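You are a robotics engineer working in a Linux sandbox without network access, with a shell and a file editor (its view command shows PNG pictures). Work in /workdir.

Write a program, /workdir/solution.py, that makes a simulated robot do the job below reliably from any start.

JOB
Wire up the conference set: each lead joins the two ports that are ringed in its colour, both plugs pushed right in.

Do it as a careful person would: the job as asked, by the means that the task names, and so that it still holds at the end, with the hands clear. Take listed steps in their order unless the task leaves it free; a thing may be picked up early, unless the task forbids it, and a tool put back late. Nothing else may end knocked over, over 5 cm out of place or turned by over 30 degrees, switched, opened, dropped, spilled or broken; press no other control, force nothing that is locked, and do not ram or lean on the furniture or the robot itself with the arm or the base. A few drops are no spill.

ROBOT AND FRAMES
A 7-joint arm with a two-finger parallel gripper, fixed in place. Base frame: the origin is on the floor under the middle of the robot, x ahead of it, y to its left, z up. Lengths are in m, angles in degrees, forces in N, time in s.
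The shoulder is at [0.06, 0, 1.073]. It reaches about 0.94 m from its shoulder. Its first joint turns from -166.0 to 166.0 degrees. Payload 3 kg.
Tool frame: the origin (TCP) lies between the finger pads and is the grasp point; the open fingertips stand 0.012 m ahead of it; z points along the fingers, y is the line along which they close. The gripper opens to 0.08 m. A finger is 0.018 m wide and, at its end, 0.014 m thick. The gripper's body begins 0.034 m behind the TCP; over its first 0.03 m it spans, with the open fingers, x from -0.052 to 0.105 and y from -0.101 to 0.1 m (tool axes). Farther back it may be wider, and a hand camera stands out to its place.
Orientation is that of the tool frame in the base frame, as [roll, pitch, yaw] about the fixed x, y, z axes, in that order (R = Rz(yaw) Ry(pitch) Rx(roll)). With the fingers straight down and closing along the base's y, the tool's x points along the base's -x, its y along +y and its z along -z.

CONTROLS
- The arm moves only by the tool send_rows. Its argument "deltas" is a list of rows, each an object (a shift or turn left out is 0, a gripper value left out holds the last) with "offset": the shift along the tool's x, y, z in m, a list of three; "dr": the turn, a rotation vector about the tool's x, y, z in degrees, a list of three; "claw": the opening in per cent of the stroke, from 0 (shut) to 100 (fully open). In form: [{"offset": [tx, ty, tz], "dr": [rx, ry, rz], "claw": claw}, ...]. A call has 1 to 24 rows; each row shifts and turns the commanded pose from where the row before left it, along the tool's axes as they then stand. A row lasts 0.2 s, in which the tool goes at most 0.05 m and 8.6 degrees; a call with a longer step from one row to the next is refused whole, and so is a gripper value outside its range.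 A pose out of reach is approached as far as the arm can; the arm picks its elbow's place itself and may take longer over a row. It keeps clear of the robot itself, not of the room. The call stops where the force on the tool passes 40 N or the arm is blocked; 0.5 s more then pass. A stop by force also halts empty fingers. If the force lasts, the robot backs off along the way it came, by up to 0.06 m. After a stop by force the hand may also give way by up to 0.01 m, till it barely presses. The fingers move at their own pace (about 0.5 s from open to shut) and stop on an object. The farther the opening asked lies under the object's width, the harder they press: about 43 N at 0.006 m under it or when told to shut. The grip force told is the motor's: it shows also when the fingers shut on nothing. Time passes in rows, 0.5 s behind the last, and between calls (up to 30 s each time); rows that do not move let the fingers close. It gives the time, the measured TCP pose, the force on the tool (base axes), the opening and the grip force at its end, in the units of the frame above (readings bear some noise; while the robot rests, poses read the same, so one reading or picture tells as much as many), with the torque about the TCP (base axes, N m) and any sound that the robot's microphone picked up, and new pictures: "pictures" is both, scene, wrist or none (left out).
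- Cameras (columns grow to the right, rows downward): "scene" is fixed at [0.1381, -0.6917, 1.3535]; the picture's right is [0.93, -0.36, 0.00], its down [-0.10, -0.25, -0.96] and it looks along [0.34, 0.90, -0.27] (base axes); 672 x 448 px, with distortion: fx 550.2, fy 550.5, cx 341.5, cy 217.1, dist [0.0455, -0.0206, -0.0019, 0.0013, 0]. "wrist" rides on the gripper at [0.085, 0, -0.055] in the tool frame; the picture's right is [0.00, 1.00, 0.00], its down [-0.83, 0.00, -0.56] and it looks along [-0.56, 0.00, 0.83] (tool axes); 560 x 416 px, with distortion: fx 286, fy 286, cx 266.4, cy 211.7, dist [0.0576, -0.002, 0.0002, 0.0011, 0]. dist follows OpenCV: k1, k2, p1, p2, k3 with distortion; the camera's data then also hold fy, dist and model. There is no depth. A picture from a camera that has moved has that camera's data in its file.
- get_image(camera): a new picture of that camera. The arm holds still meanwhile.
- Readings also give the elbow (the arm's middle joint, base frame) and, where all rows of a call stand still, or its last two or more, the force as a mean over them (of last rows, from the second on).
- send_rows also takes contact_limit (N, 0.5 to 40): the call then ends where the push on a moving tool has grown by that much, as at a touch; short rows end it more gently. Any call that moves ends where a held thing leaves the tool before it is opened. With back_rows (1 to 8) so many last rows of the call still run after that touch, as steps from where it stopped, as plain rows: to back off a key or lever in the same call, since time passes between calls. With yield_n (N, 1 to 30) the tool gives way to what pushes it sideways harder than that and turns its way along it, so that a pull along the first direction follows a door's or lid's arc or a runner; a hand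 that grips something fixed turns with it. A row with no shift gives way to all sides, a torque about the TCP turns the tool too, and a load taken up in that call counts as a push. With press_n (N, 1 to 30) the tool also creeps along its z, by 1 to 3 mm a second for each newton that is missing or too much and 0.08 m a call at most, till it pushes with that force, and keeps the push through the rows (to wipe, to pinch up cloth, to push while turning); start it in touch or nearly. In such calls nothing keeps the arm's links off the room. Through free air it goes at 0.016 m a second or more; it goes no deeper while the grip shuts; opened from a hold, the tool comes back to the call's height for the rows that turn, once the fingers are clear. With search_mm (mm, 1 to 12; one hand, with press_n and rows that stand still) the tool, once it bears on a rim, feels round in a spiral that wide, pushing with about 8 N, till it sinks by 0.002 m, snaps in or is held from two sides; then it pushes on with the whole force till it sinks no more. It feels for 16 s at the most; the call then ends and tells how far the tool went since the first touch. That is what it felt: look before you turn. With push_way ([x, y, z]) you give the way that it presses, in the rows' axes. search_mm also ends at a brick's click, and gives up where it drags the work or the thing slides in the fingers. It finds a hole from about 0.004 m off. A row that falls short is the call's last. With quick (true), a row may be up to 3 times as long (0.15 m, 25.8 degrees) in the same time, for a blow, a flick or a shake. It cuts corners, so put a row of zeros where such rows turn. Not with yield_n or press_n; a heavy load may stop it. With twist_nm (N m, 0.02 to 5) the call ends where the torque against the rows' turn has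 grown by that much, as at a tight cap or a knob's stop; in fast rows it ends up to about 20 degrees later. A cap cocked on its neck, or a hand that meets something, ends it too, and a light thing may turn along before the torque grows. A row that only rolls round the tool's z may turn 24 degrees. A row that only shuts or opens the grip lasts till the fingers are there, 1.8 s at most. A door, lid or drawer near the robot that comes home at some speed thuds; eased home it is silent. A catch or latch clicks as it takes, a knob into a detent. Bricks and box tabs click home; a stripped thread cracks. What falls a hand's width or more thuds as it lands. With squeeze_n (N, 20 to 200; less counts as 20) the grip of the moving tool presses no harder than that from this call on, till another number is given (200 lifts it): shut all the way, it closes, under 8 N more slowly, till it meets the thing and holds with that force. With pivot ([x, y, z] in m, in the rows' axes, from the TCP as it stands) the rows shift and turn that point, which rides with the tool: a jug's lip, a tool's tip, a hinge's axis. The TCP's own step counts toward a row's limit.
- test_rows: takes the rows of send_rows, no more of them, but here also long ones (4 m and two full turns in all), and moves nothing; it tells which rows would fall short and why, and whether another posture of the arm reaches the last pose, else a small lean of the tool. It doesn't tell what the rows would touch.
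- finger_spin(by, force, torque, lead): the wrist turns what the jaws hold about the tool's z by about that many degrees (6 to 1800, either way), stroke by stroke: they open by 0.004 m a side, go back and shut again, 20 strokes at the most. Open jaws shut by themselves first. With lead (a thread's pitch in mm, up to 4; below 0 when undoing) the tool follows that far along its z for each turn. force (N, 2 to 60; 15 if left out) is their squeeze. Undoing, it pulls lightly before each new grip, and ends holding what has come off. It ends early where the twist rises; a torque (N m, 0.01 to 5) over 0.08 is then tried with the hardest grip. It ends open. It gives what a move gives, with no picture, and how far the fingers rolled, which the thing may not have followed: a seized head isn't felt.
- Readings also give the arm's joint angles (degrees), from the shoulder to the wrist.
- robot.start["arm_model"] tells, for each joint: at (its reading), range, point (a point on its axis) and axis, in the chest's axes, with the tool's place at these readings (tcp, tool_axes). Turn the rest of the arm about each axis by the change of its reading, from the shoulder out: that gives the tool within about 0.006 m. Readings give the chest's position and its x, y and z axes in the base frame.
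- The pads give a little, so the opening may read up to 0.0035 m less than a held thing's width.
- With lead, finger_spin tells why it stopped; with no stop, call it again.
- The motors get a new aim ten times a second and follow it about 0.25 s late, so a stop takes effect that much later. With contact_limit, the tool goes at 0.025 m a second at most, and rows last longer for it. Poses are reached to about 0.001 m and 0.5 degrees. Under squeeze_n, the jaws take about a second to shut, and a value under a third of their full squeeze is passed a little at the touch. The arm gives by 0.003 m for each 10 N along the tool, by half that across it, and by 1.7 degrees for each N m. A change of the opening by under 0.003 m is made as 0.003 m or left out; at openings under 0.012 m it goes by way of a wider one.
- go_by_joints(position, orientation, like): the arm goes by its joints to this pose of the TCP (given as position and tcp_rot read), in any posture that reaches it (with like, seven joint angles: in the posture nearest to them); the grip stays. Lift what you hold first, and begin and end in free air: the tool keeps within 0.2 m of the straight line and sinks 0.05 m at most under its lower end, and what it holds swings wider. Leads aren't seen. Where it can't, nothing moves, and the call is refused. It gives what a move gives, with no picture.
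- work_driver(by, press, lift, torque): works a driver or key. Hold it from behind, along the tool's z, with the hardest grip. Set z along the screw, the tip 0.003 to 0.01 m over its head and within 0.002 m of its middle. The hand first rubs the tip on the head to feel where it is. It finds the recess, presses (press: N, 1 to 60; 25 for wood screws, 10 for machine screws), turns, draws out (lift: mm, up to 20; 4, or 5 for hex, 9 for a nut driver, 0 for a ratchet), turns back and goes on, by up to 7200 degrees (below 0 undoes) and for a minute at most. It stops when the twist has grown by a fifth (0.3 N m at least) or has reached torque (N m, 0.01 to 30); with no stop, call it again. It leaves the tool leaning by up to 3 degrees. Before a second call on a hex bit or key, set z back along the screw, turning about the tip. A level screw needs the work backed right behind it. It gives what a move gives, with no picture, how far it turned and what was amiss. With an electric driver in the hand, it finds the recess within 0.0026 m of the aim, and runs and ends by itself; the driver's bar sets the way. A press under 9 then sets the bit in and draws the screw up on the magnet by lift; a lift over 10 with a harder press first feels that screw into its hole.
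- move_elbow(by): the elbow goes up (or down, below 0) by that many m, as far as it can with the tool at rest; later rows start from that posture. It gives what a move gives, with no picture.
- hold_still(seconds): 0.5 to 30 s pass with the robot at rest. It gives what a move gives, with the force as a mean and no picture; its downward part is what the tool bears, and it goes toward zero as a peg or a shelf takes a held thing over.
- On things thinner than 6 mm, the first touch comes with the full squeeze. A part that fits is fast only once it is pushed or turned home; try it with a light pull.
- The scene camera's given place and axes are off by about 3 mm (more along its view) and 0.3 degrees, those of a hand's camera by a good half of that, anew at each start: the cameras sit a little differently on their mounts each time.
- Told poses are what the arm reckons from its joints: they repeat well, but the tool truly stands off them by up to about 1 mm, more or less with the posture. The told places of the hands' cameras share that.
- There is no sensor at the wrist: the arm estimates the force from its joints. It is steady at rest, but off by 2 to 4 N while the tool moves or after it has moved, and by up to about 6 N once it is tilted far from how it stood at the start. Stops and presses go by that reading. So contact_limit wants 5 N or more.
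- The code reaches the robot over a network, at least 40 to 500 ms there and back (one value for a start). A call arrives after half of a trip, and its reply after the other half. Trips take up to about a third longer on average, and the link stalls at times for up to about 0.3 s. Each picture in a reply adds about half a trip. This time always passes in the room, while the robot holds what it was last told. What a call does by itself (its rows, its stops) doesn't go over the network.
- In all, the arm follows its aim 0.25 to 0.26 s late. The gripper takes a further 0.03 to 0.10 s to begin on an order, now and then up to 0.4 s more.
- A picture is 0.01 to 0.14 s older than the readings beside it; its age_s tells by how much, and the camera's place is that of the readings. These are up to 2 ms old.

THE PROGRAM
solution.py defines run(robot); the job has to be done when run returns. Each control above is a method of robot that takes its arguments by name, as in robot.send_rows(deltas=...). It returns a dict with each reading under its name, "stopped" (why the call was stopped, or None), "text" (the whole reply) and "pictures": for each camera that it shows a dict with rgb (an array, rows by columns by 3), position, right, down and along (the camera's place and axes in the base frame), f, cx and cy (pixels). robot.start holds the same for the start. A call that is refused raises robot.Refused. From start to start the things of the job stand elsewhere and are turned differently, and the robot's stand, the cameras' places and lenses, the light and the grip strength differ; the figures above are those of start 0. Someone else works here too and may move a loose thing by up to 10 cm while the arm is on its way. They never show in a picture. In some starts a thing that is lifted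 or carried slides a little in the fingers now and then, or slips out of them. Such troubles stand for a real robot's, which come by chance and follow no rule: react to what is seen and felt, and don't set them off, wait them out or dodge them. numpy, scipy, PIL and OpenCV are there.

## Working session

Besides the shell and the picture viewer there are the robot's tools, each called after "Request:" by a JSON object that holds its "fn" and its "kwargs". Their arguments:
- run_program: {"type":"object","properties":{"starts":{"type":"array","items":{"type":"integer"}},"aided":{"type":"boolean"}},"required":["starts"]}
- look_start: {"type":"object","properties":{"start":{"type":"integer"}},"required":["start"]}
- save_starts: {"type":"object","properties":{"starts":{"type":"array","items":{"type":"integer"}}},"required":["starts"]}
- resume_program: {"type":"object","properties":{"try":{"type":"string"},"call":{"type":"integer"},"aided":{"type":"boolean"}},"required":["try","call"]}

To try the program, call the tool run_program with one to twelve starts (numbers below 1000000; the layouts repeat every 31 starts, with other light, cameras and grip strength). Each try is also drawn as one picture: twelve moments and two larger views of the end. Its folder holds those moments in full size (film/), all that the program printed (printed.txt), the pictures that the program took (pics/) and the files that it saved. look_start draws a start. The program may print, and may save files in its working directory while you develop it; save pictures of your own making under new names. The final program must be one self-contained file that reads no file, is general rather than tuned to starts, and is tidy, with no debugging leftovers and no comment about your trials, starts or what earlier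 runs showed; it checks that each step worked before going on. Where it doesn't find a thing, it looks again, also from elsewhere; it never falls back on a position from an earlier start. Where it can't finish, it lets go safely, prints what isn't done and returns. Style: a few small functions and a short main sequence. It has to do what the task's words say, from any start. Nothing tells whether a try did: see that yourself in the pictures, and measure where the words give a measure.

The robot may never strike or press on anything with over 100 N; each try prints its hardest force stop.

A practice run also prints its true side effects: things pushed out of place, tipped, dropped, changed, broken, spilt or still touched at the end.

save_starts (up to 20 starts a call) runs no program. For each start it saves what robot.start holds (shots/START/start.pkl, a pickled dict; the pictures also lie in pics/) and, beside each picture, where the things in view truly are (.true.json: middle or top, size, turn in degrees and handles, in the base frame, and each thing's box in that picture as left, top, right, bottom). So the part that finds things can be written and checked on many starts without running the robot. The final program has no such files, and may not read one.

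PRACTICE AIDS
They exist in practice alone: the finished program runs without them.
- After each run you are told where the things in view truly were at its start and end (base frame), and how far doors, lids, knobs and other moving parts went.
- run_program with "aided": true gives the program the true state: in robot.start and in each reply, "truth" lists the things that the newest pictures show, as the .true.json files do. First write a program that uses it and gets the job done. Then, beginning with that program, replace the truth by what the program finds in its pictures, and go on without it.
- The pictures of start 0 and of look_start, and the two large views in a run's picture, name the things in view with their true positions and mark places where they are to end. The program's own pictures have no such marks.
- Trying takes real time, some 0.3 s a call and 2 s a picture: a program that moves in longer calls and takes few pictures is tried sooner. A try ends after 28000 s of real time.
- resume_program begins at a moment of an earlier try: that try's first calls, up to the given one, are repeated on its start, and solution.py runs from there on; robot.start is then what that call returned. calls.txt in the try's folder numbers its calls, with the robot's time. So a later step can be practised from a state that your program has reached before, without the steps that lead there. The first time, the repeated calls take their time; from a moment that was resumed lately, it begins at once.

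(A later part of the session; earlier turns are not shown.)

```bash
cd /workdir && cat dev/p/d_act.py
```

```text
# ---------------------------------------------------------------- planning

@dataclass
class Surroundings:
    """What stands round a plug, as balls: other plugs, seated plugs and cables.

    tethers holds the two ends and the cable of each lead that is plugged in at both ends.
    """
    plugs: np.ndarray
    seated: np.ndarray
    cables: np.ndarray
    tethers: list


@dataclass
class Grasp:
    cost: float
    position: np.ndarray
    angles: np.ndarray
    opening: float
    held: Plug


@dataclass
class Nudge:
    """A stroke of the fingers: down at a place, then along the top."""
    cost: float
    position: np.ndarray
    angles: tuple
    stroke: np.ndarray
    pressing: bool = False
    opening: float = 0


def seated_plug(port):
    return Plug(port.colour, port.centre - PLUG_LENGTH / 2 * AHEAD, turned([0, port.angles[1], 0]))


def surroundings(patch, plug, ports):
    behind = plug.own(patch.cables[:, :3])
    own_cable = ((patch.cables[:, 4] == LABELS[plug.colour]) & (np.abs(behind[:, 0]) < 0.012)
                 & (-0.055 < behind[:, 1]) & (behind[:, 1] < 0.03))
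    others = patch.cables[~own_cable, :4]
    thick = (others[:, 3] > 0.004) & (others[:, 2] < 0.016)
    tethers = [(np.array([a.centre, b.centre])[:, :2] - [0, PLUG_LENGTH + BOOT_LENGTH],
                patch.cables[patch.cables[:, 4] == LABELS[a.colour], :2])
               for a, b in itertools.combinations(ports, 2) if a.colour == b.colour and a.filled and b.filled]
    return Surroundings(np.concatenate([others[thick]] + [other.balls() for other in patch.plugs if other is not plug]),
                        np.concatenate([others[:0]] + [seated_plug(port).balls() for port in ports if port.filled]),
                        others[~thick], tethers)


def overlap(balls, position, rotation, low, high):
    """How deep the deepest ball reaches into a box given in the tool's axes; below 0 if none does."""
    if not len(balls):
        return -1.0
    points = (balls[:, :3] - position) @ rotation
    beyond = np.maximum(low - points, points - high)
    return (balls[:, 3] - norm(np.maximum(beyond, 0)) - np.minimum(beyond.max(1), 0)).max()


def hand_is_clear(position, rotation, around, floor=0.008):
    corners = position + HAND_CORNERS @ rotation.T
    solids = np.r_[around.plugs, around.seated]
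    return (corners[:, 1].max() < -0.003 and corners[:, 2].min() > floor
            and all(overlap(solids, position, rotation, *box) < 0 for box in HAND_BOXES))


def grasp_pose(plug, tilt, hold, heel, roll):
    """The tool's pose that holds the plug that far behind its front, with the fingers' heel that high on it."""
    rise = heel - PLUG_HEIGHT / 2 - (attitude([tilt, 0, 0]) @ FINGER_HEEL)[2]
    offset = np.array([0, PLUG_LENGTH / 2 - hold - rise * np.tan(np.radians(tilt)), rise])
    axes = plug.axes @ turned([0, roll, 0])
    level = attitude([tilt, 0, 0])
    return plug.centre + axes @ offset, axes @ level, Plug(plug.colour, -offset @ level, level.T)


def plan_grasp(hand, plug, port, around, cable_weight=1.0):
    """The grasp that best keeps other leads out from under and between the fingers, or None."""
    best = None
    wall_side = -np.sign(plug.axes[1, 0])
    holds = [port.hold] if port.hold > 0.02 else [port.hold, port.hold - 0.005, port.hold + 0.005]
    tilts = sorted({port.angles[0], max(port.angles[0], 22)})
    for tilt, hold, heel, roll in itertools.product(tilts, holds, (0.0015, 0.003, 0.0045), (0, 4, 8)):
        position, rotation, held = grasp_pose(plug, tilt, hold, heel, wall_side * roll)
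        angles = angles_of(rotation @ FACING)
        base = (0.04 * (tilt - tilts[0]) + 40 * abs(hold - port.hold) + 60 * heel + 0.04 * roll
                + 0.04 * max(0, hand.twist(position, angles) - EASY_TWIST))
        if (best and base > best.cost) or not hand.reaches(position, angles) or not hand_is_clear(position, rotation, around):
            continue
        for play in (0.006, 0.004, 0.0025):
            inner = plug.kind.width / 2 + play
            gap = np.array([[-0.009, -inner, -0.06], [0.009, inner, 0.012]])
            fingers = gap + FINGER_THICKNESS * np.array([[0, -1, 0], [0, 1, 0]])
            lowest = min((position + rotation @ [0.009, side, 0.012])[2] for side in fingers[:, 1])
            blocked = overlap(np.r_[around.plugs, around.seated], position, rotation, *fingers)
            if lowest < 0.001 or blocked > -0.001:
                continue
            cost = (base + 100 * (0.006 - play) + 400 * max(0, blocked + 0.004) + cable_weight * (
                1000 * np.clip(overlap(around.cables, position, rotation, *gap) + 0.0005, 0, 0.004)
                + 150 * np.clip(overlap(around.cables, position, rotation, *fingers), 0, 0.008)))
            if not best or cost < best.cost:
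                best = Grasp(cost, position, angles, 2 * inner, held)
    return best


def plan_hook(hand, patch, plug, around):
    """Where the heel of the shut fingers can come down behind the plug, or else behind its cable."""
    body = plug.balls()
    cable = patch.cables[(patch.cables[:, 4] == LABELS[plug.colour]) & (patch.cables[:, 2] < 0.012), :4]
    lead = np.r_[body, cable[plug.own(cable[:, :3])[:, 1] < -0.02]]
    best = None
    for anchor in [plug.centre + along * plug.axes[:, 1] for along in np.arange(0.008, -0.03, -0.004)] + list(lead[len(body)::4, :3]):
        beside = lead[(np.abs(lead[:, 0] - anchor[0]) < 0.016) & (np.abs(lead[:, 1] - anchor[1]) < 0.035)]
        along = plug.own(anchor)[1]
        on_body = along > -0.024
        for play, tilt in itertools.product((0.005, 0.0015), (20, 30)):
            heel = np.array([anchor[0], (beside[:, 1] + beside[:, 3]).max() + play, 0.005 if on_body else 0.0003])
            rotation = attitude([tilt, 0, 0])
            position = heel - rotation @ FINGER_HEEL
            fingers = np.array([[-0.009, -0.015, -0.06], [0.009, 0.015, 0.012]])
            if (heel[1] > (-0.041 if tilt == 20 else -0.026) or not hand.reaches(position, [tilt, 0, 0])
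                    or overlap(np.r_[around.plugs, around.seated], position, rotation, *fingers) > 0
                    or any(overlap(around.seated, position, rotation, *box) > 0.003 for box in HAND_BOXES)):
                continue
            foreign = around.cables[np.isin(around.cables[:, 0] + around.cables[:, 1], lead[:, 0] + lead[:, 1], invert=True)]
            cost = (25 * norm(anchor - plug.centre + 0.006 * plug.axes[:, 1]) + 60 * (0.005 - play) + 0.02 * (tilt - 20)
                    + (0 if on_body else 1.5) + 150 * np.clip(overlap(foreign, position, rotation, *fingers), 0, 0.008))
            if not best or cost < best.cost:
                lead_in = anchor[1] - heel[1] + (plug.kind.width / 2 + 0.002) * on_body
                best = Nudge(cost, position, (tilt, 0, 0), lead_in * AHEAD)
    return best


def plan_drag(hand, plug, around):
    """Where the flat of the shut fingers can press on the plug alone."""
    best = None
    for dx, dy in itertools.product((0, -0.007, 0.007, -0.014, 0.014), (0, -0.004, 0.004)):
        position = plug.centre + [dx, dy, PLUG_HEIGHT / 2 + FINGER_HEEL[2]]
        rotation = attitude([0, 0, 0])
        fingers = np.array([[-0.009, -0.015, -0.06], [0.009, 0.015, 0.0135]])
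        if (hand.reaches(position, [0, 0, 0]) and hand_is_clear(position, rotation, around)
                and overlap(around.plugs, position, rotation, *fingers) < 0):
            cost = 0.8 + 20 * abs(dx) + 50 * abs(dy) + 300 * np.clip(overlap(around.cables, position, rotation, *fingers), 0, 0.005)
            if not best or cost < best.cost:
                best = Nudge(cost, position, (0, 0, 0), np.zeros(3), pressing=True)
    return best


def plan_peel(hand, patch, plug, around):
    """Where the corner of one open finger gets behind a cable that lies along the row's foot, to draw it off."""
    cable = patch.cables[(patch.cables[:, 4] == LABELS[plug.colour]) & (patch.cables[:, 2] < 0.007), :3]
    reach = STROKE / 2 + FINGER_THICKNESS
    fingers = np.array([[-0.009, -reach, -0.06], [0.009, reach, 0.012]])
    stroke = -0.045 * AHEAD
    best = None
    for anchor, side in itertools.product(cable[plug.own(cable)[:, 1] < -0.035][::4], (1, -1)):
        behind = np.median(cable[norm(cable - anchor) < 0.008, 1]) + CABLE_RADIUS
        corner = np.array([anchor[0], min(behind + 0.003, -0.0175), -0.0007])
        angles = (38, 18 * side, 0)
        rotation = attitude(angles)
        position = corner - rotation @ (FINGER_HEEL - [0, side * reach, 0])
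        places = position + np.linspace(0, 1, 4)[:, None] * stroke
        cost = 3 + 8 * norm(anchor - plug.centre) + 500 * (behind + 0.003 - corner[1]) + 200 * strain(around, corner, stroke)
        if (corner[1] > behind and (not best or cost < best.cost) and hand.reaches(position, angles)
                and all(hand_is_clear(place, rotation, around, 0.005)
                        and overlap(around.seated, place, rotation, *fingers) < 0 for place in places)):
            best = Nudge(cost, position, angles, stroke, opening=STROKE)
    return best


def strain(around, start, stroke):
    """By how much a stroke of the fingers would overstretch a lead that is plugged in at both ends."""
    track = start[:2] + np.linspace(0, 1, 8)[:, None] * stroke[:2] - [0, 0.02]
    return max([0] + [norm(ends - track[-1]).sum() - norm(ends[0] - ends[1]) - LEAST_SLACK
                      for ends, cable in around.tethers if (norm(cable[:, None] - track) < 0.02).any()])


def plan_nudge(hand, patch, plug, port, around, futile=()):
    """The stroke that brings the plug towards where it can be grasped, or None. Futile strokes are avoided."""
    means = [nudge for nudge in (plan_hook(hand, patch, plug, around), plan_drag(hand, plug, around)) if nudge]
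    best = None
    for dx, y in itertools.product(np.arange(-0.06, 0.061, 0.015), {min(plug.centre[1], NEAR_ROW), -0.122, -0.137, -0.152, -0.167}):
        shift = np.array([dx, y - plug.centre[1], 0])
        ways = [nudge for nudge in means if nudge.pressing or abs(dx) < -0.6 * shift[1]]
        if not ways or norm(shift) < 0.012:
            continue
        way = min(ways, key=lambda nudge: nudge.cost)
        stroke = way.stroke + shift * (1.1 if way.pressing else 1)
        cost = (way.cost + 8 * abs(shift[1]) + 16 * abs(dx) + 15 * max(0, -shift @ plug.axes[:, 1])
                + 200 * strain(around, way.position, stroke)
                + 3 * sum(old @ stroke > 0.6 * norm(old) * norm(stroke) for old in futile))
        if (best and cost > best.cost) or not hand.reaches(way.position + stroke, way.angles):
            continue
        half = np.array([plug.kind.width / 2 + 0.002, PLUG_LENGTH / 2 + plug.kind.tip, 0.01])
        shoved = max(overlap(around.plugs, plug.centre + part * shift, plug.axes, -half, half) for part in np.linspace(0.2, 1, 7))
        grasp = plan_grasp(hand, plug.moved(shift), port, around, 0.2)
        cost += 250 * np.clip(shoved, 0, 0.012) + (grasp.cost if grasp else 6)
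        if not best or cost < best.cost:
            best = Nudge(cost, way.position, way.angles, stroke, way.pressing)
    return best or plan_peel(hand, patch, plug, around)


# ---------------------------------------------------------------- handling

def make_nudge(hand, nudge):
    angles = nudge.angles
    if not hand.travel(hand.within_reach(nudge.position + 0.07 * UP, angles), angles, opening=nudge.opening):
        return
    hand.follow([(nudge.position + 0.015 * UP, angles)], 0.02, contact_limit=12)
    hand.follow([(nudge.position, angles)], 0.002, contact_limit=7)
    if hand.position[2] < nudge.position[2] + 0.005:
        hand.shift(nudge.stroke, 0.006, **({'press_n': 6} if nudge.pressing else {'contact_limit': 11}))
        free = hand.position + 0.007 * nudge.pressing * UP
        hand.follow([(free, angles), (free - nudge.stroke * min(1, 0.025 / norm(nudge.stroke)), angles)], 0.01)
    hand.rise(0.06, contact_limit=12)


def holds_plug(hand, colour):
    return -0.0035 < hand.reply['opening'] - KINDS[colour].width < 0.001


def take(hand, plug, grasp):
    """Shuts the fingers on the plug if it still lies there; tells whether it alone is between them."""
    along = attitude(grasp.angles)[:, 2]
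    above = hand.within_reach(grasp.position + 0.07 * UP - 0.02 * along, grasp.angles)
    if not hand.travel(above, grasp.angles, opening=grasp.opening):
        return False
    seen = fit_plug([hand.look()], plug, [0.003, 0.003, 0.0002, 0.3, 3])
    if seen.match < 0.7 or norm(seen.centre - plug.centre) > 0.004:
        return False
    correction = (seen.centre - plug.centre) * [0.5, 0.5, 0]
    position = grasp.position + correction
    hand.follow([(position - 0.02 * along, grasp.angles)], 0.02)
    hand.follow([(position, grasp.angles)], 0.003, contact_limit=8)
    if norm(hand.position - position) < 0.003:
        hand.grip(0)
        if holds_plug(hand, plug.colour):
            lean = np.degrees(np.arctan2(*(plug.axes[:, 2] @ hand.rotation)[::2]))
            centre = (plug.centre + correction - hand.position) @ hand.rotation * [1, 0, 1]
            grasp.held = Plug(plug.colour, centre, turned([0, lean, 0]) @ FLAT_IN_HAND)
            return True
        hand.grip(grasp.opening)
    hand.rise(0.05)
    return False


def pose_at_port(held, port, offset):
    """The tool's pose that lines the held plug up with the port, its tip at that offset from the mouth."""
    rotation = seated_plug(port).axes @ held.axes.T
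    return port.centre + offset - held.kind.tip * AHEAD - rotation @ held.front, angles_of(rotation @ FACING)


def body_outline(view, plug):
    """The pixels of a held plug's body, without its cable and with its shaded parts filled in."""
    corners = view.project(plug.shapes()[0]).round().astype(np.int32)
    expected = cv2.fillConvexPoly(np.zeros_like(view.labels), cv2.convexHull(corners), 1)
    body = cv2.dilate(expected, np.ones((61, 9), np.uint8)) & (view.labels == LABELS[plug.colour])
    band = np.ones((3, int(0.33 * np.ptp(corners[:, 0])) * 2 + 1), np.uint8)
    for operation, kernel in ((cv2.MORPH_OPEN, disc(2)), (cv2.MORPH_CLOSE, disc(3)), (cv2.MORPH_OPEN, band)):
        body = cv2.morphologyEx(body, operation, kernel)
    if body.any():
        cv2.fillConvexPoly(body, cv2.convexHull(cv2.findNonZero(body)), 1)
    return cv2.dilate(body, disc(1))


def measure_held(hand, held):
    """Sees how the plug sits in the fingers; gives None if it is lost or far out.

    Its place across the fingers is taken as seen, since the camera shows the port shifted by as much.
    """
    position, rotation = hand.position, hand.rotation
    guess = Plug(held.colour, position + rotation @ held.centre, rotation @ held.axes)
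    view = hand.look()
    view.labels = LABELS[held.colour] * body_outline(view, guess)
    seen = fit_plug([view], guess, [0.002, 1e-5, 0.002, 3, 0.2], with_boot=False)
    rise = guess.own(seen.front + held.kind.tip * seen.axes[:, 1])[2]
    pitch = angles_of(guess.axes.T @ seen.axes)[0]
    if seen.match < 0.8 or abs(pitch) > 7 or abs(rise) > 0.005:
        return None
    centre = (seen.centre - position) @ rotation
    centre[1] = np.clip(centre[1], -0.0013, 0.0013)
    if abs(rise) < 0.0012 and abs(pitch) < 3:
        return held.moved([0, centre[1], 0])
    return Plug(held.colour, centre, rotation.T @ seen.axes)


def push_in(hand, held, port, search_mm=2):
    """Enters the port, feeling for it if the tip meets the rim, and pushes; tells whether the plug snapped home.

    The hand sags a little at each stop, so it is lined up anew before each harder push.
    """
    mouth, angles = pose_at_port(held, port, np.zeros(3))
    hand.sounds.discard('snap')
    hand.shift(0.01 * AHEAD, 0.0007, contact_limit=7)
    if hand.position[1] - mouth[1] < ENTERED:
        hand.send([{}] * 3, press_n=12, search_mm=search_mm, push_way=hand.rotation[1].tolist())
    for least_depth, give, step, force in PUSHES:
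        depth = hand.position[1] - mouth[1]
        if 'snap' in hand.sounds or not least_depth < depth < held.kind.tip + 0.003:
            break
        line = mouth + np.clip(hand.position - mouth, -0.0007, 0.0007) * [1, 0, 1]
        hand.follow([(line + (depth - 0.0005) * AHEAD, angles)], 0.002)
        hand.follow([(line + (held.kind.tip + give) * AHEAD, angles)], step, contact_limit=force)
    return 'snap' in hand.sounds


def let_go(hand, held):
    hand.shift(-0.001 * AHEAD)
    hand.grip(held.kind.width + 0.012)
    hand.shift(np.array([0, -0.015, 0.05]))


def insert(hand, taken, port):
    """Carries the held plug to the port and plugs it in; tells whether it is home."""
    above = np.array([0, -0.025, 0.025])
    waiting = above + (0.034 + 0.0007 * abs(port.angles[1])) * np.sign(hand.shoulder[0] - port.centre[0]) * RIGHT
    if not hand.travel(*pose_at_port(taken, port, waiting), 0.08, 0.02, contact_limit=14):
        return False
    for search_mm in (2, 3, 4):
        held = measure_held(hand, taken) or (taken if search_mm == 2 else None)
        if held is None or not holds_plug(hand, taken.colour):
            return False
        way = [pose_at_port(held, port, offset) for offset in (above, -0.018 * AHEAD, -0.01 * AHEAD)]
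        if hand.follow(way, 0.01) and hand.follow([pose_at_port(held, port, -0.003 * AHEAD)], 0.0015) and push_in(hand, held, port, search_mm):
            let_go(hand, held)
            return True
        hand.shift(-(held.kind.tip + 0.012) * AHEAD, 0.004)
        hand.follow([pose_at_port(taken, port, above), pose_at_port(taken, port, waiting)], 0.015)
    return False


def put_down(hand, grasp):
    """Lays whatever the fingers hold back where it was taken."""
    if hand.reply['opening'] > 0.002:
        hand.travel(grasp.position + 0.03 * UP, grasp.angles, 0.08, 0.02)
        hand.follow([(grasp.position + 0.003 * UP, grasp.angles)], 0.003, contact_limit=7)
    hand.grip(grasp.opening)
    hand.rise(0.05)


def see_seated(hand, port):
    """The plug that stands in the port, or None."""
    view = hand.look_from(port.centre + [0, -0.15, 0.15], 16, opening=STROKE)
    circle = np.array([[np.cos(a), 0, np.sin(a)] for a in np.arange(24) * np.pi / 12])
    ring = [view.project(port.centre + radius * circle).round().astype(np.int32) for radius in RING_RADII]
    cv2.fillPoly(view.labels, ring, HIDDEN)
    cv2.polylines(view.labels, ring, True, HIDDEN, 3)
    plug = fit_plug([view], seated_plug(port), [0.001, 0.004, 0.0002, 1, 1])
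    return plug if plug.match > 0.7 and plug.front[1] > -plug.kind.tip else None


def press_home(hand, plug, port):
    """Grips a plug that stands out of its port, and pushes it right in."""
    position, rotation, held = grasp_pose(plug, port.angles[0], port.hold, 0.0015, 0)
    angles = angles_of(rotation @ FACING)
    if not hand.travel(position + 0.025 * UP, angles, step=0.02, opening=plug.kind.width + 0.012):
        return
    if hand.follow([(position, angles)], 0.003, contact_limit=8):
        hand.grip(0)
        if holds_plug(hand, plug.colour):
            push_in(hand, held, port)
    let_go(hand, held)


def make_sure(hand, port):
    """Looks at the port and presses its plug home if it stands out; tells whether a plug is right in."""
    plug = see_seated(hand, port)
    if plug and plug.front[1] < -SEATED_GAP:
        press_home(hand, plug, port)
        plug = see_seated(hand, port)
    return bool(plug) and plug.front[1] > -SEATED_GAP


# ---------------------------------------------------------------- the job

def spot_plugs(view):
    """Rough places of the loose plugs in one view, as (colour, place)."""
    spots = []
    for colour, label in LABELS.items():
        thickness = view.thickness(label)
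        rows, columns = np.nonzero(thickness[:FREE_ROWS] > 0.008)
        places = view.on_plane(view.rays(np.c_[columns, rows]), 2, PLUG_HEIGHT / 2) if len(rows) else np.zeros((0, 3))
        radii = thickness[rows, columns] * view.depth(places)
        for i in np.argsort(-radii):
            if (0.005 < radii[i] < 0.016 and -0.225 < places[i, 1] < 0.02
                    and all(other != colour or norm(place - places[i]) > 0.04 for other, place in spots)):
                spots.append((colour, places[i]))
    return spots


class Job:
    """Keeps track of the ports and of where loose plugs were last seen."""

    def __init__(self, hand, ports):
        self.hand, self.ports, self.spots = hand, ports, []

    def glance(self, x):
        view = self.hand.glance(x)
        fresh = [(colour, place) for colour, place in spot_plugs(view) if abs(place[0] - x) < 0.2]
        self.spots = fresh + [(colour, old) for colour, old in self.spots if abs(old[0] - x) > 0.13
                              and all(colour != other or norm(old - new) > 0.05 for other, new in fresh)]
        return view

    def places(self, colour):
        return [place for other, place in self.spots if other == colour]

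    def mate(self, port):
        return next(other for other in self.ports if other.colour == port.colour and other is not port)

    def port_for(self, plug):
        """The free port at the plug's own end of its lead."""
        free = [port for port in self.ports if port.colour == plug.colour and not port.filled]
        return max(free, key=lambda port: port.centre[0] * plug.axes[0, 1], default=None)

    def locate(self, port):
        """Finds the loose plug that belongs to the port's end of its lead; gives it with its patch."""
        mate = self.mate(port)
        side = np.sign(port.centre[0] - mate.centre[0])
        xs = [other.centre[0] for other in self.ports]
        stations = sorted(np.arange(min(xs) - 0.2, max(xs) + 0.15, 0.19), key=lambda x: abs(x - port.centre[0]))
        tried = []
        for _ in range(12):
            known = [place for place in self.places(port.colour) if all(norm(place - old) > 0.04 for old in tried)]
            if stations and (not known or len(known) + len(tried) + mate.filled < 2):
                self.glance(stations.pop(0))
            elif known:
                guess = max(known, key=lambda place: side * place[0])
                outermost = len(known) > 1 and not tried
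                view = self.glance(guess[0])
                place = min(self.places(port.colour), key=lambda place: norm(place - guess), default=None)
                if place is not None and abs(place[0] - guess[0]) < 0.05:
                    patch = Patch(self.hand, place, view)
                    own = [plug for plug in patch.plugs if plug.colour == port.colour
                           and (self.port_for(plug) is port or outermost and abs(plug.axes[0, 1]) < 0.7)]
                    if own:
                        return min(own, key=lambda plug: norm(plug.centre - place)), patch
                    tried.append(place)
        return None, None

    def inspect(self):
        """Looks at every port to see whether its plug is right in."""
        self.hand.sounds.discard('pop')
        for port in sorted(self.ports, key=lambda port: port.centre[0], reverse=self.hand.position[0] > 0):
            port.filled = make_sure(self.hand, port)

    def clear_front(self, port):
        """Draws other leads' plugs out from where this port's lead would shut them in."""
        middle = port.centre[0] + 0.03 * np.sign(self.mate(port).centre[0] - port.centre[0])
        for _ in range(3):
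            view = self.glance(middle)
            close = [place for colour, place in self.spots if colour != port.colour
                     and place[1] > NEAR_ROW + 0.007 and abs(place[0] - middle) < (0.09 if place[1] < -0.025 else 0.14)]
            if not close:
                return
            place = min(close, key=lambda place: place[1])
            patch = Patch(self.hand, place, view)
            plug = next((plug for plug in patch.plugs if norm(plug.centre - place) < 0.02 and self.port_for(plug)), None)
            nudge = plug and plan_nudge(self.hand, patch, plug, self.port_for(plug), surroundings(patch, plug, self.ports))
            if nudge is None or nudge.cost > 7:
                return
            make_nudge(self.hand, nudge)

    def connect(self, port, daring, waiting=()):
        """Tries to fill one port, first dealing with leads that lie on its plug or keep the hand from it."""
        self.clear_front(port)
        limit, nudges = daring, []
        for _ in range(6):
            if 'pop' in self.hand.sounds:
                self.inspect()
            plug, patch = (None, None) if port.filled else self.locate(port)
            if plug is None:
                return
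            upper = [other for other in map(self.port_for, patch.lying_on(plug)) if other and other not in waiting]
            around = surroundings(patch, plug, self.ports)
            grasp = None if upper else plan_grasp(self.hand, plug, port, around)
            if upper:
                waiting += (port, upper[0])
                self.connect(upper[0], daring, waiting)
            elif grasp is None or grasp.cost > limit:
                futile = [stroke for place, stroke in nudges if norm(place - plug.centre) < 0.005]
                nudge = plan_nudge(self.hand, patch, plug, port, around, futile)
                if nudge is None or nudge.cost > 4 + daring:
                    return
                make_nudge(self.hand, nudge)
                nudges.append((plug.centre, nudge.stroke))
                limit = daring
            elif take(self.hand, plug, grasp):
                port.filled = insert(self.hand, grasp.held, port)
                self.spots = [spot for spot in self.spots if spot[0] != port.colour]
                if port.filled:
                    return
                put_down(self.hand, grasp)
            else:
                limit = min(limit, max(1, grasp.cost)) - 0.5


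ORDER = [('yellow', True), ('purple', False), ('purple', True), ('red', True), ('green', True),
         ('blue', False), ('blue', True), ('yellow', False), ('red', False), ('green', False)]


def run(robot):
    hand = Hand(robot)
    ports = measure_ports(hand) if find_row(hand) else []
    if len(ports) < 2 * len(KINDS):
        print(f'Not done: only {len(ports)} ringed ports were found, so no lead is plugged in.')
        return
    ports.sort(key=lambda port: ORDER.index((port.colour, port.on_hub)))
    job = Job(hand, ports)
    for daring in (2.5, 4, 8, 8):
        for port in ports:
            if not port.filled:
                job.connect(port, daring)
        job.inspect()
        if all(port.filled for port in ports):
            break
    hand.travel(np.array([hand.position[0], -0.2, 0.2]), [10, 0, 0])
    for port in ports:
        if not port.filled:
            print(f'Not done: {port} has no plug.')
```

```bash
cd /workdir && cat dev/p/b_ports.py dev/p/c_leads.py dev/p/z_dbg.py; cat dev/mk.sh dev/sm.sh dev/ev.sh
```

```text
# ---------------------------------------------------------------- the ports

@dataclass
class Sighting:
    """A ring in one picture: the rays through its two rims and a rough place from its size."""
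    colour: str
    view: View
    rims: list
    centre: np.ndarray
    distance: float


@dataclass(eq=False)
class Port:
    colour: str
    centre: np.ndarray
    on_hub: bool = False
    angles: tuple = (10, 0, 0)
    hold: float = 0.018
    filled: bool = False

    def __str__(self):
        return f"the {self.colour} port of {'the hub' if self.on_hub else 'its device'}"


def sight_rings(view):
    found = []
    for colour, label in LABELS.items():
        contours, tree = cv2.findContours((view.labels == label).astype(np.uint8), cv2.RETR_CCOMP, cv2.CHAIN_APPROX_NONE)
        for index, inner in enumerate(contours):
            if tree[0, index, 3] < 0 or len(inner) < 16:
                continue
            outer = contours[tree[0, index, 3]]
            (middle, size, _), area = cv2.fitEllipse(outer), cv2.contourArea(outer)
            if (1.3 * cv2.contourArea(inner) < area < 4 * cv2.contourArea(inner)
                    and abs(np.pi / 4 * size[0] * size[1] / area - 1) < 0.04
                    and norm(np.subtract(middle, cv2.fitEllipse(inner)[0])) < 0.08 * size[1]):
                rims = [view.rays(rim[np.linspace(0, len(rim) - 1, 32).astype(int)]) for rim in (outer, inner)]
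                distance = sum(RING_RADII) / sum(norm(rim[:, None] - rim).max() / 2 for rim in rims)
                centre = view.told_origin + distance * view.rays(middle)[0] @ view.told_axes
                found.append(Sighting(colour, view, rims, centre, distance))
    return found


def rough_row(hand, sightings):
    """Lays the row's frame along the line that most rings lie on; tells whether there is one."""
    centres = np.array([s.centre for s in sightings]).reshape(-1, 3)
    ranges = np.array([s.distance for s in sightings])
    best = np.zeros(len(centres), bool)
    for a, b in itertools.combinations(centres, 2):
        if norm(b - a) > 0.12 and abs(b[2] - a[2]) < 0.04:
            on_line = norm(np.cross(centres - a, (b - a) / norm(b - a))) < 0.01 + 0.06 * ranges
            best = on_line if on_line.sum() > best.sum() else best
    if best.sum() < 3:
        return False
    middle = np.average(centres[best], 0, ranges[best] ** -2)
    normal = np.linalg.svd((centres[best] - middle)[:, :2] / ranges[best, None])[2][1]
    normal *= np.sign(normal @ middle[:2])
    hand.origin = middle - PORT_HEIGHT * UP
    hand.axes = turned([0, 0, np.degrees(np.arctan2(-normal[0], normal[1]))])
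    return True


def find_row(hand):
    """Finds the row in the first pictures, or else by looking round from further back."""
    sightings = [s for picture in hand.robot.start['pictures'].values() for s in sight_rings(View(picture))]
    back = hand.position - 0.1 * hand.position * [1, 1, 0] / norm(hand.position[:2])
    for yaw in (0, 40, 80, -40, -80):
        if rough_row(hand, sightings):
            return True
        hand.follow([(back, [10, 0, yaw])])
        sightings += sight_rings(hand.look())
    return rough_row(hand, sightings)


def group_rings(hand, sightings):
    """Sorts the sightings by ring, and keeps the two rings of each colour that were seen most."""
    groups = []
    for colour in KINDS:
        own = []
        for s in sorted((s for s in sightings if s.colour == colour), key=lambda s: s.distance):
            if norm(((s.centre - hand.origin) @ hand.axes - PORT_HEIGHT * UP)[1:]) < 0.03 + 0.1 * s.distance:
                same = [group for group in own if norm(group[0].centre - s.centre) < 0.07]
                same[0].append(s) if same else own.append([s])
        groups += sorted(own, key=len)[-2:]
    return groups


def adjust_row(hand, groups):
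    """Fits the row's frame, the rings and the camera's mount to all rims seen; gives the ports."""
    entries = [(number, s) for number, group in enumerate(groups) for s in group]
    ring = np.array([number for number, _ in entries])
    origins = (np.array([s.view.told_origin for _, s in entries]) - hand.origin) @ hand.axes
    axes = np.array([s.view.told_axes for _, s in entries]) @ hand.axes
    rims = np.array([s.rims for _, s in entries])

    def misfit(x):
        mount, (yaw, offset, blur), centres = x[:6], x[6:9], x[9:].reshape(-1, 3)
        frame = turned([0, 0, yaw])
        eyes = ((origins + mount[:3] @ axes) @ frame - offset * AHEAD - centres[ring])[:, None, None]
        ways = rims @ (Rotation.from_rotvec(mount[3:]).as_matrix().T @ axes @ frame)[:, None]
        reach = -eyes[..., 1] / ways[..., 1]
        radii = norm(eyes + ways * reach[..., None])
        rim_error = (radii - np.array(RING_RADII)[:, None]) / reach - np.array([[blur], [-blur]])
        return np.r_[rim_error.ravel() / 0.008, mount[:3] / 0.002, mount[3:] / 0.003, centres[:, 1] / 0.0005]

    guess = (np.array([group[0].centre for group in groups]) - hand.origin) @ hand.axes * [1, 0, 1]
    x = least_squares(misfit, np.r_[hand.mount, 0, 0, 0, guess.ravel()], loss='soft_l1', x_scale='jac').x
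    centres = x[9:].reshape(-1, 3)
    lift = (np.median(centres[:, 2]) - PORT_HEIGHT) * UP
    hand.mount, hand.axes = x[:6], hand.axes @ turned([0, 0, x[6]])
    hand.origin = hand.origin + hand.axes @ (x[7] * AHEAD + lift)
    return [Port(group[0].colour, centre - lift) for group, centre in zip(groups, centres)]


def sweep_rings(hand):
    """Looks along the row both ways, and again from nearer by, till all rings are seen."""
    sightings = []
    for back, height, stride in ((0.28, 0.17, 0.2), (0.22, 0.14, 0.1)):
        for way in (1, -1):
            for x in way * np.arange(stride / 2, 1, stride):
                sightings += sight_rings(hand.look_from(np.array([x, -back, height]), 20))
                groups = group_rings(hand, sightings)
                if len(groups) == 2 * len(KINDS):
                    return sightings
                ends = [way * (group[0].centre - hand.origin) @ hand.axes[:, 0] for group in groups]
                if way * x > max(ends, default=0.3):
                    break
    return sightings


def choose_approach(hand, port, ports):
    """Leans the hand back as far as the device's height and the arm's reach ask for."""
    beside = [other for other in ports if other is not port and norm(other.centre - port.centre) < 0.07]
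    port.on_hub = bool(beside)
    least, port.hold = (10, 0.018) if port.on_hub else TALL_DEVICES.get(port.colour, (10, 0.018))
    inward = np.sign(hand.shoulder[0] - port.centre[0])
    options = [(tilt, 0, 0) for tilt in (10, 16, 22, 27) if tilt >= least]
    if KINDS[port.colour].round_tip:
        options += [(27, inward * roll, 0) for roll in (8, 16, 22, 28)]
    seated = port.centre + [0, -0.015, 0.01]
    port.angles = next((angles for angles in options if hand.reaches(seated, angles)), options[-1])


def measure_ports(hand):
    """Finds all ports, then measures each from close by with the hand as it will plug it."""
    sightings = sweep_rings(hand)
    if len(group_rings(hand, sightings)) < 3:
        return []
    ports = adjust_row(hand, group_rings(hand, sightings))
    close_views = {}
    for port in sorted(ports, key=lambda port: port.centre[0]):
        choose_approach(hand, port, ports)
        hand.travel(port.centre + turned([0, port.angles[1], 0]) @ [0, -0.05, 0.027], port.angles, 0.07, opening=STROKE)
        close_views[port] = hand.look()
        sightings += sight_rings(close_views[port])
    hub = np.median([port.centre[0] for port in ports])
    for yaw in (-45, 45):
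        sightings += sight_rings(hand.look_from(hub * RIGHT + turned([0, 0, yaw]) @ [0, -0.27, 0.17], 12, yaw))
    for roll in (35, -35):
        hand.travel(hub * RIGHT + PORT_HEIGHT * UP + turned([0, roll, 0]) @ [0, -0.1, 0.075], [15, roll, 0])
        sightings += sight_rings(hand.look())
    groups = group_rings(hand, sightings)
    measured = adjust_row(hand, groups)
    for port, group in zip(measured, groups):
        choose_approach(hand, port, measured)
        close = [s for s in group for old, view in close_views.items()
                 if s.view is view and old.colour == port.colour and abs(old.centre[0] - port.centre[0]) < 0.03]
        if close:
            view = close[0].view.place(hand.origin, hand.axes, hand.mount)
            rims = [view.on_plane(rim, 1, port.centre[1])[:, ::2] for rim in close[0].rims]
            port.centre[::2] = least_squares(
                lambda centre: np.concatenate([norm(rim - centre) - radius for rim, radius in zip(rims, RING_RADII)]),
                port.centre[::2]).x
    hand.left_bound = min(port.centre[0] for port in measured) - ROOM_BESIDE_ROW
    return measured


# ---------------------------------------------------------------- the leads

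@dataclass
class Plug:
    """A plug's body: its middle, and its axes (across, towards the tip, up) as columns."""
    colour: str
    centre: np.ndarray
    axes: np.ndarray
    match: float = 0.0
    misfit: float = np.inf

    @property
    def kind(self):
        return KINDS[self.colour]

    @property
    def front(self):
        return self.centre + PLUG_LENGTH / 2 * self.axes[:, 1]

    def own(self, points):
        return (points - self.centre) @ self.axes

    def moved(self, by):
        return Plug(self.colour, self.centre + by, self.axes)

    def rested(self):
        """The plug laid flat on the top, unless it clearly lies on something."""
        if self.centre[2] > PLUG_HEIGHT / 2 + 0.0013:
            return self
        return Plug(self.colour, np.r_[self.centre[:2], PLUG_HEIGHT / 2], turned([0, 0, angles_of(self.axes)[2]]))

    def balls(self):
        """The plug filled with balls: rows of x, y, z, radius."""
        side, end = self.kind.width / 2 - 0.0025, PLUG_LENGTH / 2
        body = [(x, y, z, 0.0025) for x in (-side, 0, side) for y in np.linspace(0.0025 - end, end - 0.0025, 6)
                for z in (-0.004, 0.004)]
        boot = [(0, -end - 0.003, 0, 0.0036), (0, -end - 0.008, 0, 0.003)]
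        tip = [(x, end + y * (self.kind.tip - 0.002), 0, 0.0025) for x in (0.004 - side, side - 0.004) for y in (0.5, 1)]
        balls = np.array(body + boot + tip)
        return np.c_[self.centre + balls[:, :3] @ self.axes.T, balls[:, 3]]

    def shapes(self):
        """Corner points of the body, the boot and the tip, each a convex shape."""
        half = np.array([self.kind.width - 0.0004, PLUG_LENGTH, PLUG_HEIGHT]) / 2
        signs = np.array(list(itertools.product((-1, 1), repeat=3)))
        ways = np.array(list(itertools.product((0., 1.), repeat=3))[1:])
        body = np.concatenate([signs * (half + EDGE_RADIUS * (way / norm(way) - 1)) for way in ways])
        around = np.array([[np.cos(a), 0, np.sin(a)] for a in np.arange(8) * np.pi / 4])
        boot = np.r_[0.004 * around - half[1] * AHEAD, 0.0024 * around - (half[1] + BOOT_LENGTH + 0.002) * AHEAD]
        tip = signs * [half[0] - 0.003, self.kind.tip / 2, 0.004] + (half[1] + self.kind.tip / 2) * AHEAD
        return [self.centre + shape @ self.axes.T for shape in (body, boot, tip)]


def inside(view, corners, pixels):
    """How many pixels deep each pixel lies in the outline of a convex shape."""
    points = view.project(corners)
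    outline = points[cv2.convexHull(points.astype(np.float32), returnPoints=False)[:, 0]]
    edges = np.roll(outline, -1, 0) - outline
    normals = edges[:, ::-1] * [-1, 1] / (norm(edges)[:, None] + 1e-9)
    return (normals @ pixels.T - (normals * outline).sum(1)[:, None]).min(0)


def fit_plug(views, guess, slack, with_boot=True):
    """Moves a plug till its outline fits its colour in the views.

    slack is how unsure the guess is: across, along and up in m, then pitch and yaw in degrees.
    """
    patches = []
    for view in views:
        spots = view.project(np.concatenate(guess.shapes()[:2]))
        low = np.maximum(spots.min(0).astype(int) - 12, 0)
        high = np.minimum(spots.max(0).astype(int) + 13, view.labels.shape[::-1])
        if (high - low > 24).all():
            rows, columns = np.mgrid[low[1]:high[1], low[0]:high[0]].reshape(2, -1)
            told = ~view.covered(LABELS[guess.colour])[rows, columns]
            patches.append((view, np.c_[columns, rows][told].astype(float), view.labels[rows, columns][told] > 0))
    if not patches:
        return Plug(guess.colour, guess.centre, guess.axes)

    def moved(x):
        x = x * slack
        return Plug(guess.colour, guess.centre + guess.axes @ x[:3], guess.axes @ turned([x[3], 0, x[4]]))

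    def covers(x, softness):
        shapes = moved(x).shapes()[:1 + with_boot]
        return [0.5 + 0.5 * np.tanh(np.max([inside(view, shape, pixels) for shape in shapes], 0) / softness)
                for view, pixels, _ in patches]

    def misfit(x, softness):
        return np.concatenate([0.7 * (cover - own) for cover, (_, _, own) in zip(covers(x, softness), patches)] + [x])

    x = np.zeros(5)
    for softness in (4.0, 1.3):
        x = least_squares(misfit, x, args=(softness,), method='lm', ftol=1e-4, xtol=1e-3, max_nfev=120).x
    plug = moved(x)
    plug.match = np.mean([cover @ own / (cover.sum() + 1) for cover, (_, _, own) in zip(covers(x, 0.5), patches)])
    plug.misfit = (misfit(x, 1.3) ** 2).sum()
    return plug


def lead_balls(views, x):
    """Balls around x that fit inside one colour in all views: rows of x, y, z, radius, label."""
    xs, ys = x + np.arange(-0.13, 0.13, 0.0015), np.arange(-0.245, 0.03, 0.0015)
    zs = np.r_[np.arange(0.0005, 0.016, 0.001), np.arange(0.017, 0.058, 0.002)]
    grid = np.stack(np.meshgrid(xs, ys, zs, indexing='ij'), -1).reshape(-1, len(zs), 3).astype(np.float32)
    pixels = [view.project(grid).astype(np.float32) for view in views]
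    seen = [((spots > 0) & (spots < [view.labels.shape[1] - 1, FREE_ROWS])).all(-1) for view, spots in zip(views, pixels)]
    depths = [view.depth(grid).astype(np.float32) for view in views]
    on_face = (grid[..., 1] > -0.015) & (grid[..., 2] > 0.02)
    balls = []
    for label in LABELS.values():
        sizes = np.array([cv2.remap(view.thickness(label), spots, None, cv2.INTER_LINEAR) * depth
                          for view, spots, depth in zip(views, pixels, depths)])
        told = np.array(seen)
        for view, spots, shown in zip(views, pixels, told):
            shown[:, :3] &= cv2.remap(view.covered(label).astype(np.uint8), spots[:, :3].copy(), None, cv2.INTER_NEAREST) == 0
        own = np.where(told, sizes, 1).min(0) * ((told.sum(0) > 1) & ~on_face)
        level = (own - 0.01 * zs * (own > 0)).argmax(1)
        size = own[np.arange(len(own)), level]
        largest = ndimage.maximum_filter(size.reshape(len(xs), -1), 5).ravel()
        column = np.flatnonzero((size > 0.001) & (size > 0.85 * largest))
        balls.append(np.c_[grid[column, level[column]], size[column], np.full(len(column), label)])
    return np.concatenate(balls)


def find_plugs(views, balls, colour):
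    """Fits a plug, whichever way round it fits better, to each thick place of that colour."""
    own = balls[balls[:, 4] == LABELS[colour]]
    thick = own[(own[:, 3] > 0.0036) & (own[:, 2] < 0.026) & (own[:, 1] < 0.025)]
    found = []
    while len(thick) > 3:
        blob = norm(thick[:, :3] - thick[thick[:, 3].argmax(), :3]) < 0.028
        centre = np.average(thick[blob, :3], 0, thick[blob, 3] ** 4)
        thick = thick[~blob]
        near = own[norm(own[:, :3] - centre) < 0.035]
        way = np.linalg.svd((near[:, :2] - centre[:2]) * (near[:, 2:3] < 0.02), full_matrices=False)[2][0]
        yaw = np.degrees(np.arctan2(-way[0], way[1]))
        centre[2] = np.clip(centre[2], PLUG_HEIGHT / 2, 0.012)
        fits = [fit_plug(views, Plug(colour, centre, turned([0, 0, yaw + flip])), [0.006, 0.008, 0.002, 3, 20])
                for flip in (0, 180)]
        best = min(fits, key=lambda plug: plug.misfit)
        if best.match > 0.75 and all(norm(best.centre - other.centre) > 0.012 for other in found):
            found.append(best.rested())
    return found


class Patch:
    """A stretch of the top, seen from three sides: its loose plugs, and its cables as balls."""

    def __init__(self, hand, place, glance):
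        camera = np.array([place[0], min(-0.16, place[1] - 0.015), 0.19])
        self.views = [glance] + [hand.look_from(camera + aside * RIGHT, -8) for aside in (-0.06, 0.06)]
        balls = lead_balls(self.views, place[0])
        self.plugs = [plug for colour in KINDS for plug in find_plugs(self.views, balls, colour)]
        for plug in self.plugs:
            hidden = balls[:, 4] == LABELS[plug.colour]
            for view in self.views:
                spots = view.project(balls[:, :3])
                hidden &= np.maximum(*(inside(view, shape, spots) for shape in plug.shapes()[:2])) > -2
            balls = balls[~hidden]
        balls[balls[:, 3] < 0.0032, 3] = CABLE_RADIUS
        balls[balls[:, 2] < 0.0042, 2] = CABLE_RADIUS
        self.cables = balls

    def lead(self, plug, length):
        """The plug and that much of its cable, as balls."""
        near = (self.cables[:, 4] == LABELS[plug.colour]) & (norm(self.cables[:, :3] - plug.centre) < length)
        return np.r_[plug.balls(), self.cables[near, :4]]

    def lying_on(self, plug):
        """The loose plugs that would be lifted along with this one."""
        found = []
        for other in self.plugs:
            gaps = self.lead(other, 0.1)[:, None, :3] - self.lead(plug, 0.14)[:, :3]
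            crossing = norm(gaps[..., :2]) < 0.0035
            if other.colour != plug.colour and crossing.any() and gaps[crossing, 2].mean() > 0.001:
                found.append(other)
        return found




# ======== development logging
import time as _t, pickle as _pk
_L=open('log.txt','w');_N=[0];_H=[None]
def _log(*a): print(*a,file=_L,flush=True)
def _m(p): return '('+' '.join('%.1f'%(x*1e3) for x in p)+')'
def _a(p): return '['+' '.join('%.1f'%x for x in p)+']'
_TR=open('truth.txt','w');_CAP=900;_TCAP=3000;_T0=_t.time()
class _Stop(Exception): pass
class _Rob:
    def __init__(s,r): s._r=r;s.n=0;s.truth=None
    def __getattr__(s,k):
        f=getattr(s._r,k)
        if k in('start','Refused'): return f
        def g(**kw):
            if s.n>_CAP or _t.time()-_T0>_TCAP: raise _Stop()
            r=f(**kw);s.n+=1
            if r.get('truth') is not None: s.truth=r['truth']
            if k=='get_image' and s.truth and s.n>30:
                h=_H[0];print('#%d'%s.n,' '.join(q['name'][0]+'(%.0f %.0f %.0f)'%tuple((np.array(q['centre'])-h.origin)@h.axes*1e3) for q in s.truth if q['name'].endswith(' plug')),file=_TR,flush=True)
            if k=='send_rows':
                o={a:b for a,b in kw.items() if a not in('deltas','push_way')};h=_H[0]
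                if h and(o or r['stopped'] or r.get('heard')):
                    p=(np.array(r['position'])-h.origin)@h.axes
                    _log('     #%d'%s.n,o,_m(p),'F',_a(np.array(r['force'])@h.axes),'op %.1f'%(r['opening']*1e3),r.get('heard',''),(r['stopped'] or '')[:110],r.get('the tool went since the first touch',''))
            return r
        return g
def _true(colour,c):
    h=_H[0];best=None
    for q in (h.robot.truth or []):
        if q['name']==colour+' plug':
            yw=q['yaw']-angles_of(h.axes)[2];pt=90-q['tilt'];a=turned([pt,0,yw])[:,1]
            ce=(np.array(q['centre'])-h.origin)@h.axes+a*(0.005-KINDS[colour].tip/2)
            if best is None or norm(ce-c)<norm(best[0]-c): best=(ce,pt,(yw+180)%360-180)
    return '' if best is None else 'TRUE-est %s pitch %d yaw %.0f'%(_m(best[0]-c),best[1],best[2])
_COL={1:(0,0,255),2:(0,200,200),3:(0,200,0),4:(255,80,0),5:(255,0,200)}
_S={}
def _draw(tag,pos,rot,half,stroke=None):
    patch,plug=_S['patch'],_S['plug'];x=plug.centre[0];K=1400
    px=lambda p:((np.atleast_2d(p)[:,:2]-[x-.13,0.02])*[K,-K]).astype(np.int32)
    im=np.full((int(.235*K),int(.26*K),3),255,np.uint8);cv2.line(im,(0,28),(999,28),(0,0,0),1)
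    for b in patch.cables:
        c=_COL[int(b[4])];cv2.circle(im,tuple(map(int,px(b)[0])),max(1,int(b[3]*K)),c if b[2]<0.004 else tuple(int(a*.55) for a in c) if b[2]<0.012 else tuple(int(a*.35+160) for a in c),-1)
    for p in patch.plugs:
        for i,sh in enumerate(p.shapes()): cv2.fillConvexPoly(im,cv2.convexHull(px(sh)),_COL[LABELS[p.colour]] if i<2 else (150,150,150))
    if pos is not None:
        for sg in(-1,1):
            q=pos+np.array([[a,sg*b,0.012] for a in(-.009,.009) for b in(half,half+.014)])@rot.T
            cv2.polylines(im,[cv2.convexHull(px(q))],True,(0,0,0),1)
        if stroke is not None: cv2.arrowedLine(im,tuple(map(int,px(pos)[0])),tuple(map(int,px(pos+stroke)[0])),(0,0,0),1)
    cv2.putText(im,'%d #%d %s %s'%(_N[0],_H[0].robot.n,plug.colour,tag),(3,16),0,0.5,(0,0,0),1)
    cv2.rectangle(im,(0,0),im.shape[1::-1],(0,0,0),1)
    cv2.imwrite('plan_%03d.png'%_N[0],im);_N[0]+=1
def _wrap(owner,name,after=None,before=None):
    f=owner[name] if isinstance(owner,dict) else getattr(owner,name)
    def g(*a,**k):
        if before: before(*a,**k)
        r=f(*a,**k)
        if after: after(r,*a,**k)
        return r
    owner.__setitem__(name,g) if isinstance(owner,dict) else setattr(owner,name,g)
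_G=globals()
_wrap(Hand,'__init__',lambda r,h,rb:_H.__setitem__(0,h))
def _ports(r,h):
    _log('frame',h.origin.round(4),_a(angles_of(h.axes)),'mount',_m(h.mount[:3]),_a(np.degrees(h.mount[3:])),'#',h.robot.n)
    _log(' '.join('%s%s%s'%(p.colour[0],_m(p.centre),_a(p.angles[:2])) for p in sorted(r,key=lambda p:p.centre[0])))
    _pk.dump(dict(origin=h.origin,axes=h.axes,mount=h.mount,ports=[vars(p) for p in r]),open('frame.pkl','wb'))
_wrap(_G,'measure_ports',_ports)
_wrap(Job,'connect',lambda r,j,p,*a:_log('== result',p,p.filled),lambda j,p,*a:_log('== connect',p,a[0],'FIRST'*(len(a)>1),'#%d t%.0f'%(j.hand.robot.n,j.hand.reply['clock'])))
def _loc(r,j,p):
    plug,patch=r
    if plug is None: _log('  NOT FOUND',[c[0]+_m(x[:2]) for c,x in j.spots]);return
    _S.update(plug=plug,patch=patch);_log('  found #%d'%j.hand.robot.n,_m(plug.centre),_a(angles_of(plug.axes)),_true(plug.colour,plug.centre))
_wrap(Job,'locate',_loc)
_wrap(_G,'plan_nudge',None,lambda h,patch,plug,*a:(_S.get('plug') is plug or _log('  CLEAR',plug.colour,_m(plug.centre)),_S.update(plug=plug,patch=patch)))
_wrap(_G,'see_seated',lambda r,h,p:_log('  seated',p,r and _m(r.front-p.centre),'' if p.filled==(r is not None and r.front[1]>-SEATED_GAP) else 'CHANGED'))
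def _pg(r,h,plug,port,ar,*w):
    if not w: _log('  grasp',r and 'cost %.2f open %.0f at %s %s'%(r.cost,r.opening*1e3,_m(r.position),_a(r.angles)))
_wrap(_G,'plan_grasp',_pg)
def _pn(r,*a):
    _log('  nudge',r and 'cost %.2f %s tilt %d at %s by %s'%(r.cost,'drag' if r.pressing else 'PEEL' if r.opening else 'hook',r.angles[0],_m(r.position),_m(r.stroke)),'plan',_N[0])
    _draw('nudge %.1f'%r.cost,r.position,attitude(r.angles),r.opening/2,r.stroke) if r else _draw('stuck',None,None,0)
_wrap(_G,'plan_nudge',_pn)
_wrap(_G,'take',lambda r,h,p,g:_log('  pick_up',r,'op %.1f'%(h.reply['opening']*1e3),'plan',_N[0]-1),lambda h,p,g:_draw('grasp %.1f'%g.cost,g.position,attitude(g.angles),g.opening/2))
def _fp(r,views,guess,slack,**k):
    if len(views)==1: _log('    fit #%d'%_H[0].robot.n,'d',_m(guess.own(r.centre)),_a(angles_of(guess.axes.T@r.axes)),'match %.2f'%r.match,'pitch %.1f'%angles_of(r.axes)[0],_true(r.colour,r.centre))
_wrap(_G,'fit_plug',_fp)
_wrap(Hand,'travel',lambda r,h,p,a,*x,**k:r or _log('  TRAVEL SHORT',_m(h.position-p),_a(h.angles-a),'to',_m(p),_a(a),_a(h.reply['joint angles'])))
_wrap(Hand,'look',lambda r,h:_S.__setitem__('view',r))
def _mh(r,h,held):
    _S['k']=_S.get('k',0)+1
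    g=h.position+h.rotation@held.centre
    _log('    held','NONE' if r is None else 'same' if r.axes is held.axes else 'CORRECTED',_true(held.colour,g),'nominal pitch %.1f'%angles_of(h.rotation@held.axes)[0],'sample',_S['k'])
    p=dict(_S['view'].picture)
    _pk.dump(dict(pic=p,origin=h.origin,axes=h.axes,mount=h.mount,pos=h.position,rot=h.rotation,held=vars(held),truth=h.robot.truth,n=h.robot.n),open('held_%03d.pkl'%_S['k'],'wb'))
_wrap(_G,'measure_held',_mh)
def _pi(r,h,held,port,*a): _log('  push_in',r,'tip',_m(h.position+h.rotation@held.front-port.centre+held.kind.tip*AHEAD),h.sounds)
_wrap(_G,'push_in',_pi,lambda h,held,port,*a:_log('  start tip',_m(h.position+h.rotation@held.front-port.centre+held.kind.tip*AHEAD),_a(angles_of(h.rotation@held.axes))))
_run=run
def run(robot):
    import traceback
    t=_t.time()
    try: _run(_Rob(robot))
    except _Stop: _log('CAPPED')
    except Exception:
        _log(traceback.format_exc());raise
    _log('END calls',_H[0].robot.n,'real %.0f'%(_t.time()-t),'clock %.0f'%_H[0].reply['clock'],'from',_t.strftime('%H:%M:%S',_t.gmtime(t)))
cd /workdir/dev/p; cat a_core.py b_ports.py c_leads.py d_act.py z_dbg.py > /workdir/solution.py; cd /tmp; python3 -c "import sys;sys.path.insert(0,'/workdir');import solution"; date
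#!/bin/sh
# summary of a batch
cd /workdir
for d in $(ls -d runs/$1_start* | sort -t t -k3 -n); do f=$d/log.txt
c() { grep -c "$1" $f; }
echo "${d#runs/} $(tail -n1 $f | cut -c5-32) nudge $(c 'nudge cost') clear $(c CLEAR) pickF $(c 'pick_up False') pushF $(c 'push_in False') NONE $(c 'held NONE') NF $(c 'NOT FOUND') resF $(c 'result.*False') FIRST $(c FIRST) carry $(c "14}.*stopped") pop $(c ' pop') CH $(c CHANGED) short $(c "TRAVEL SHORT") srch $(c search_mm) left $(c 'left the tool') $(c 'result.*True')/10 $(grep -o 'CAPPED\|Traceback' $f) $(cat $d/printed.txt | grep -c 'Not done')"
done
#!/bin/sh
# events of a run, without the routine lines
sh /workdir/dev/lg.sh /workdir/runs/$1/log.txt | grep -v '^     #.*\(cl7\|cl8\|search\|cl24\|cl36\) \|^     #.*cl1[24] .*op [0-9.]* *$\|^     #.*cl1[1] .*op [0-9.]* *$\|fit #\|held same\|start tip\|push_in True\|result.*True\|^frame\|^g(\|seated.*) *$' | sed 's/T-e.*//;s/ 6.5)/)/;s/\[0.0 0.0 /[/' | cut -c1-150
```

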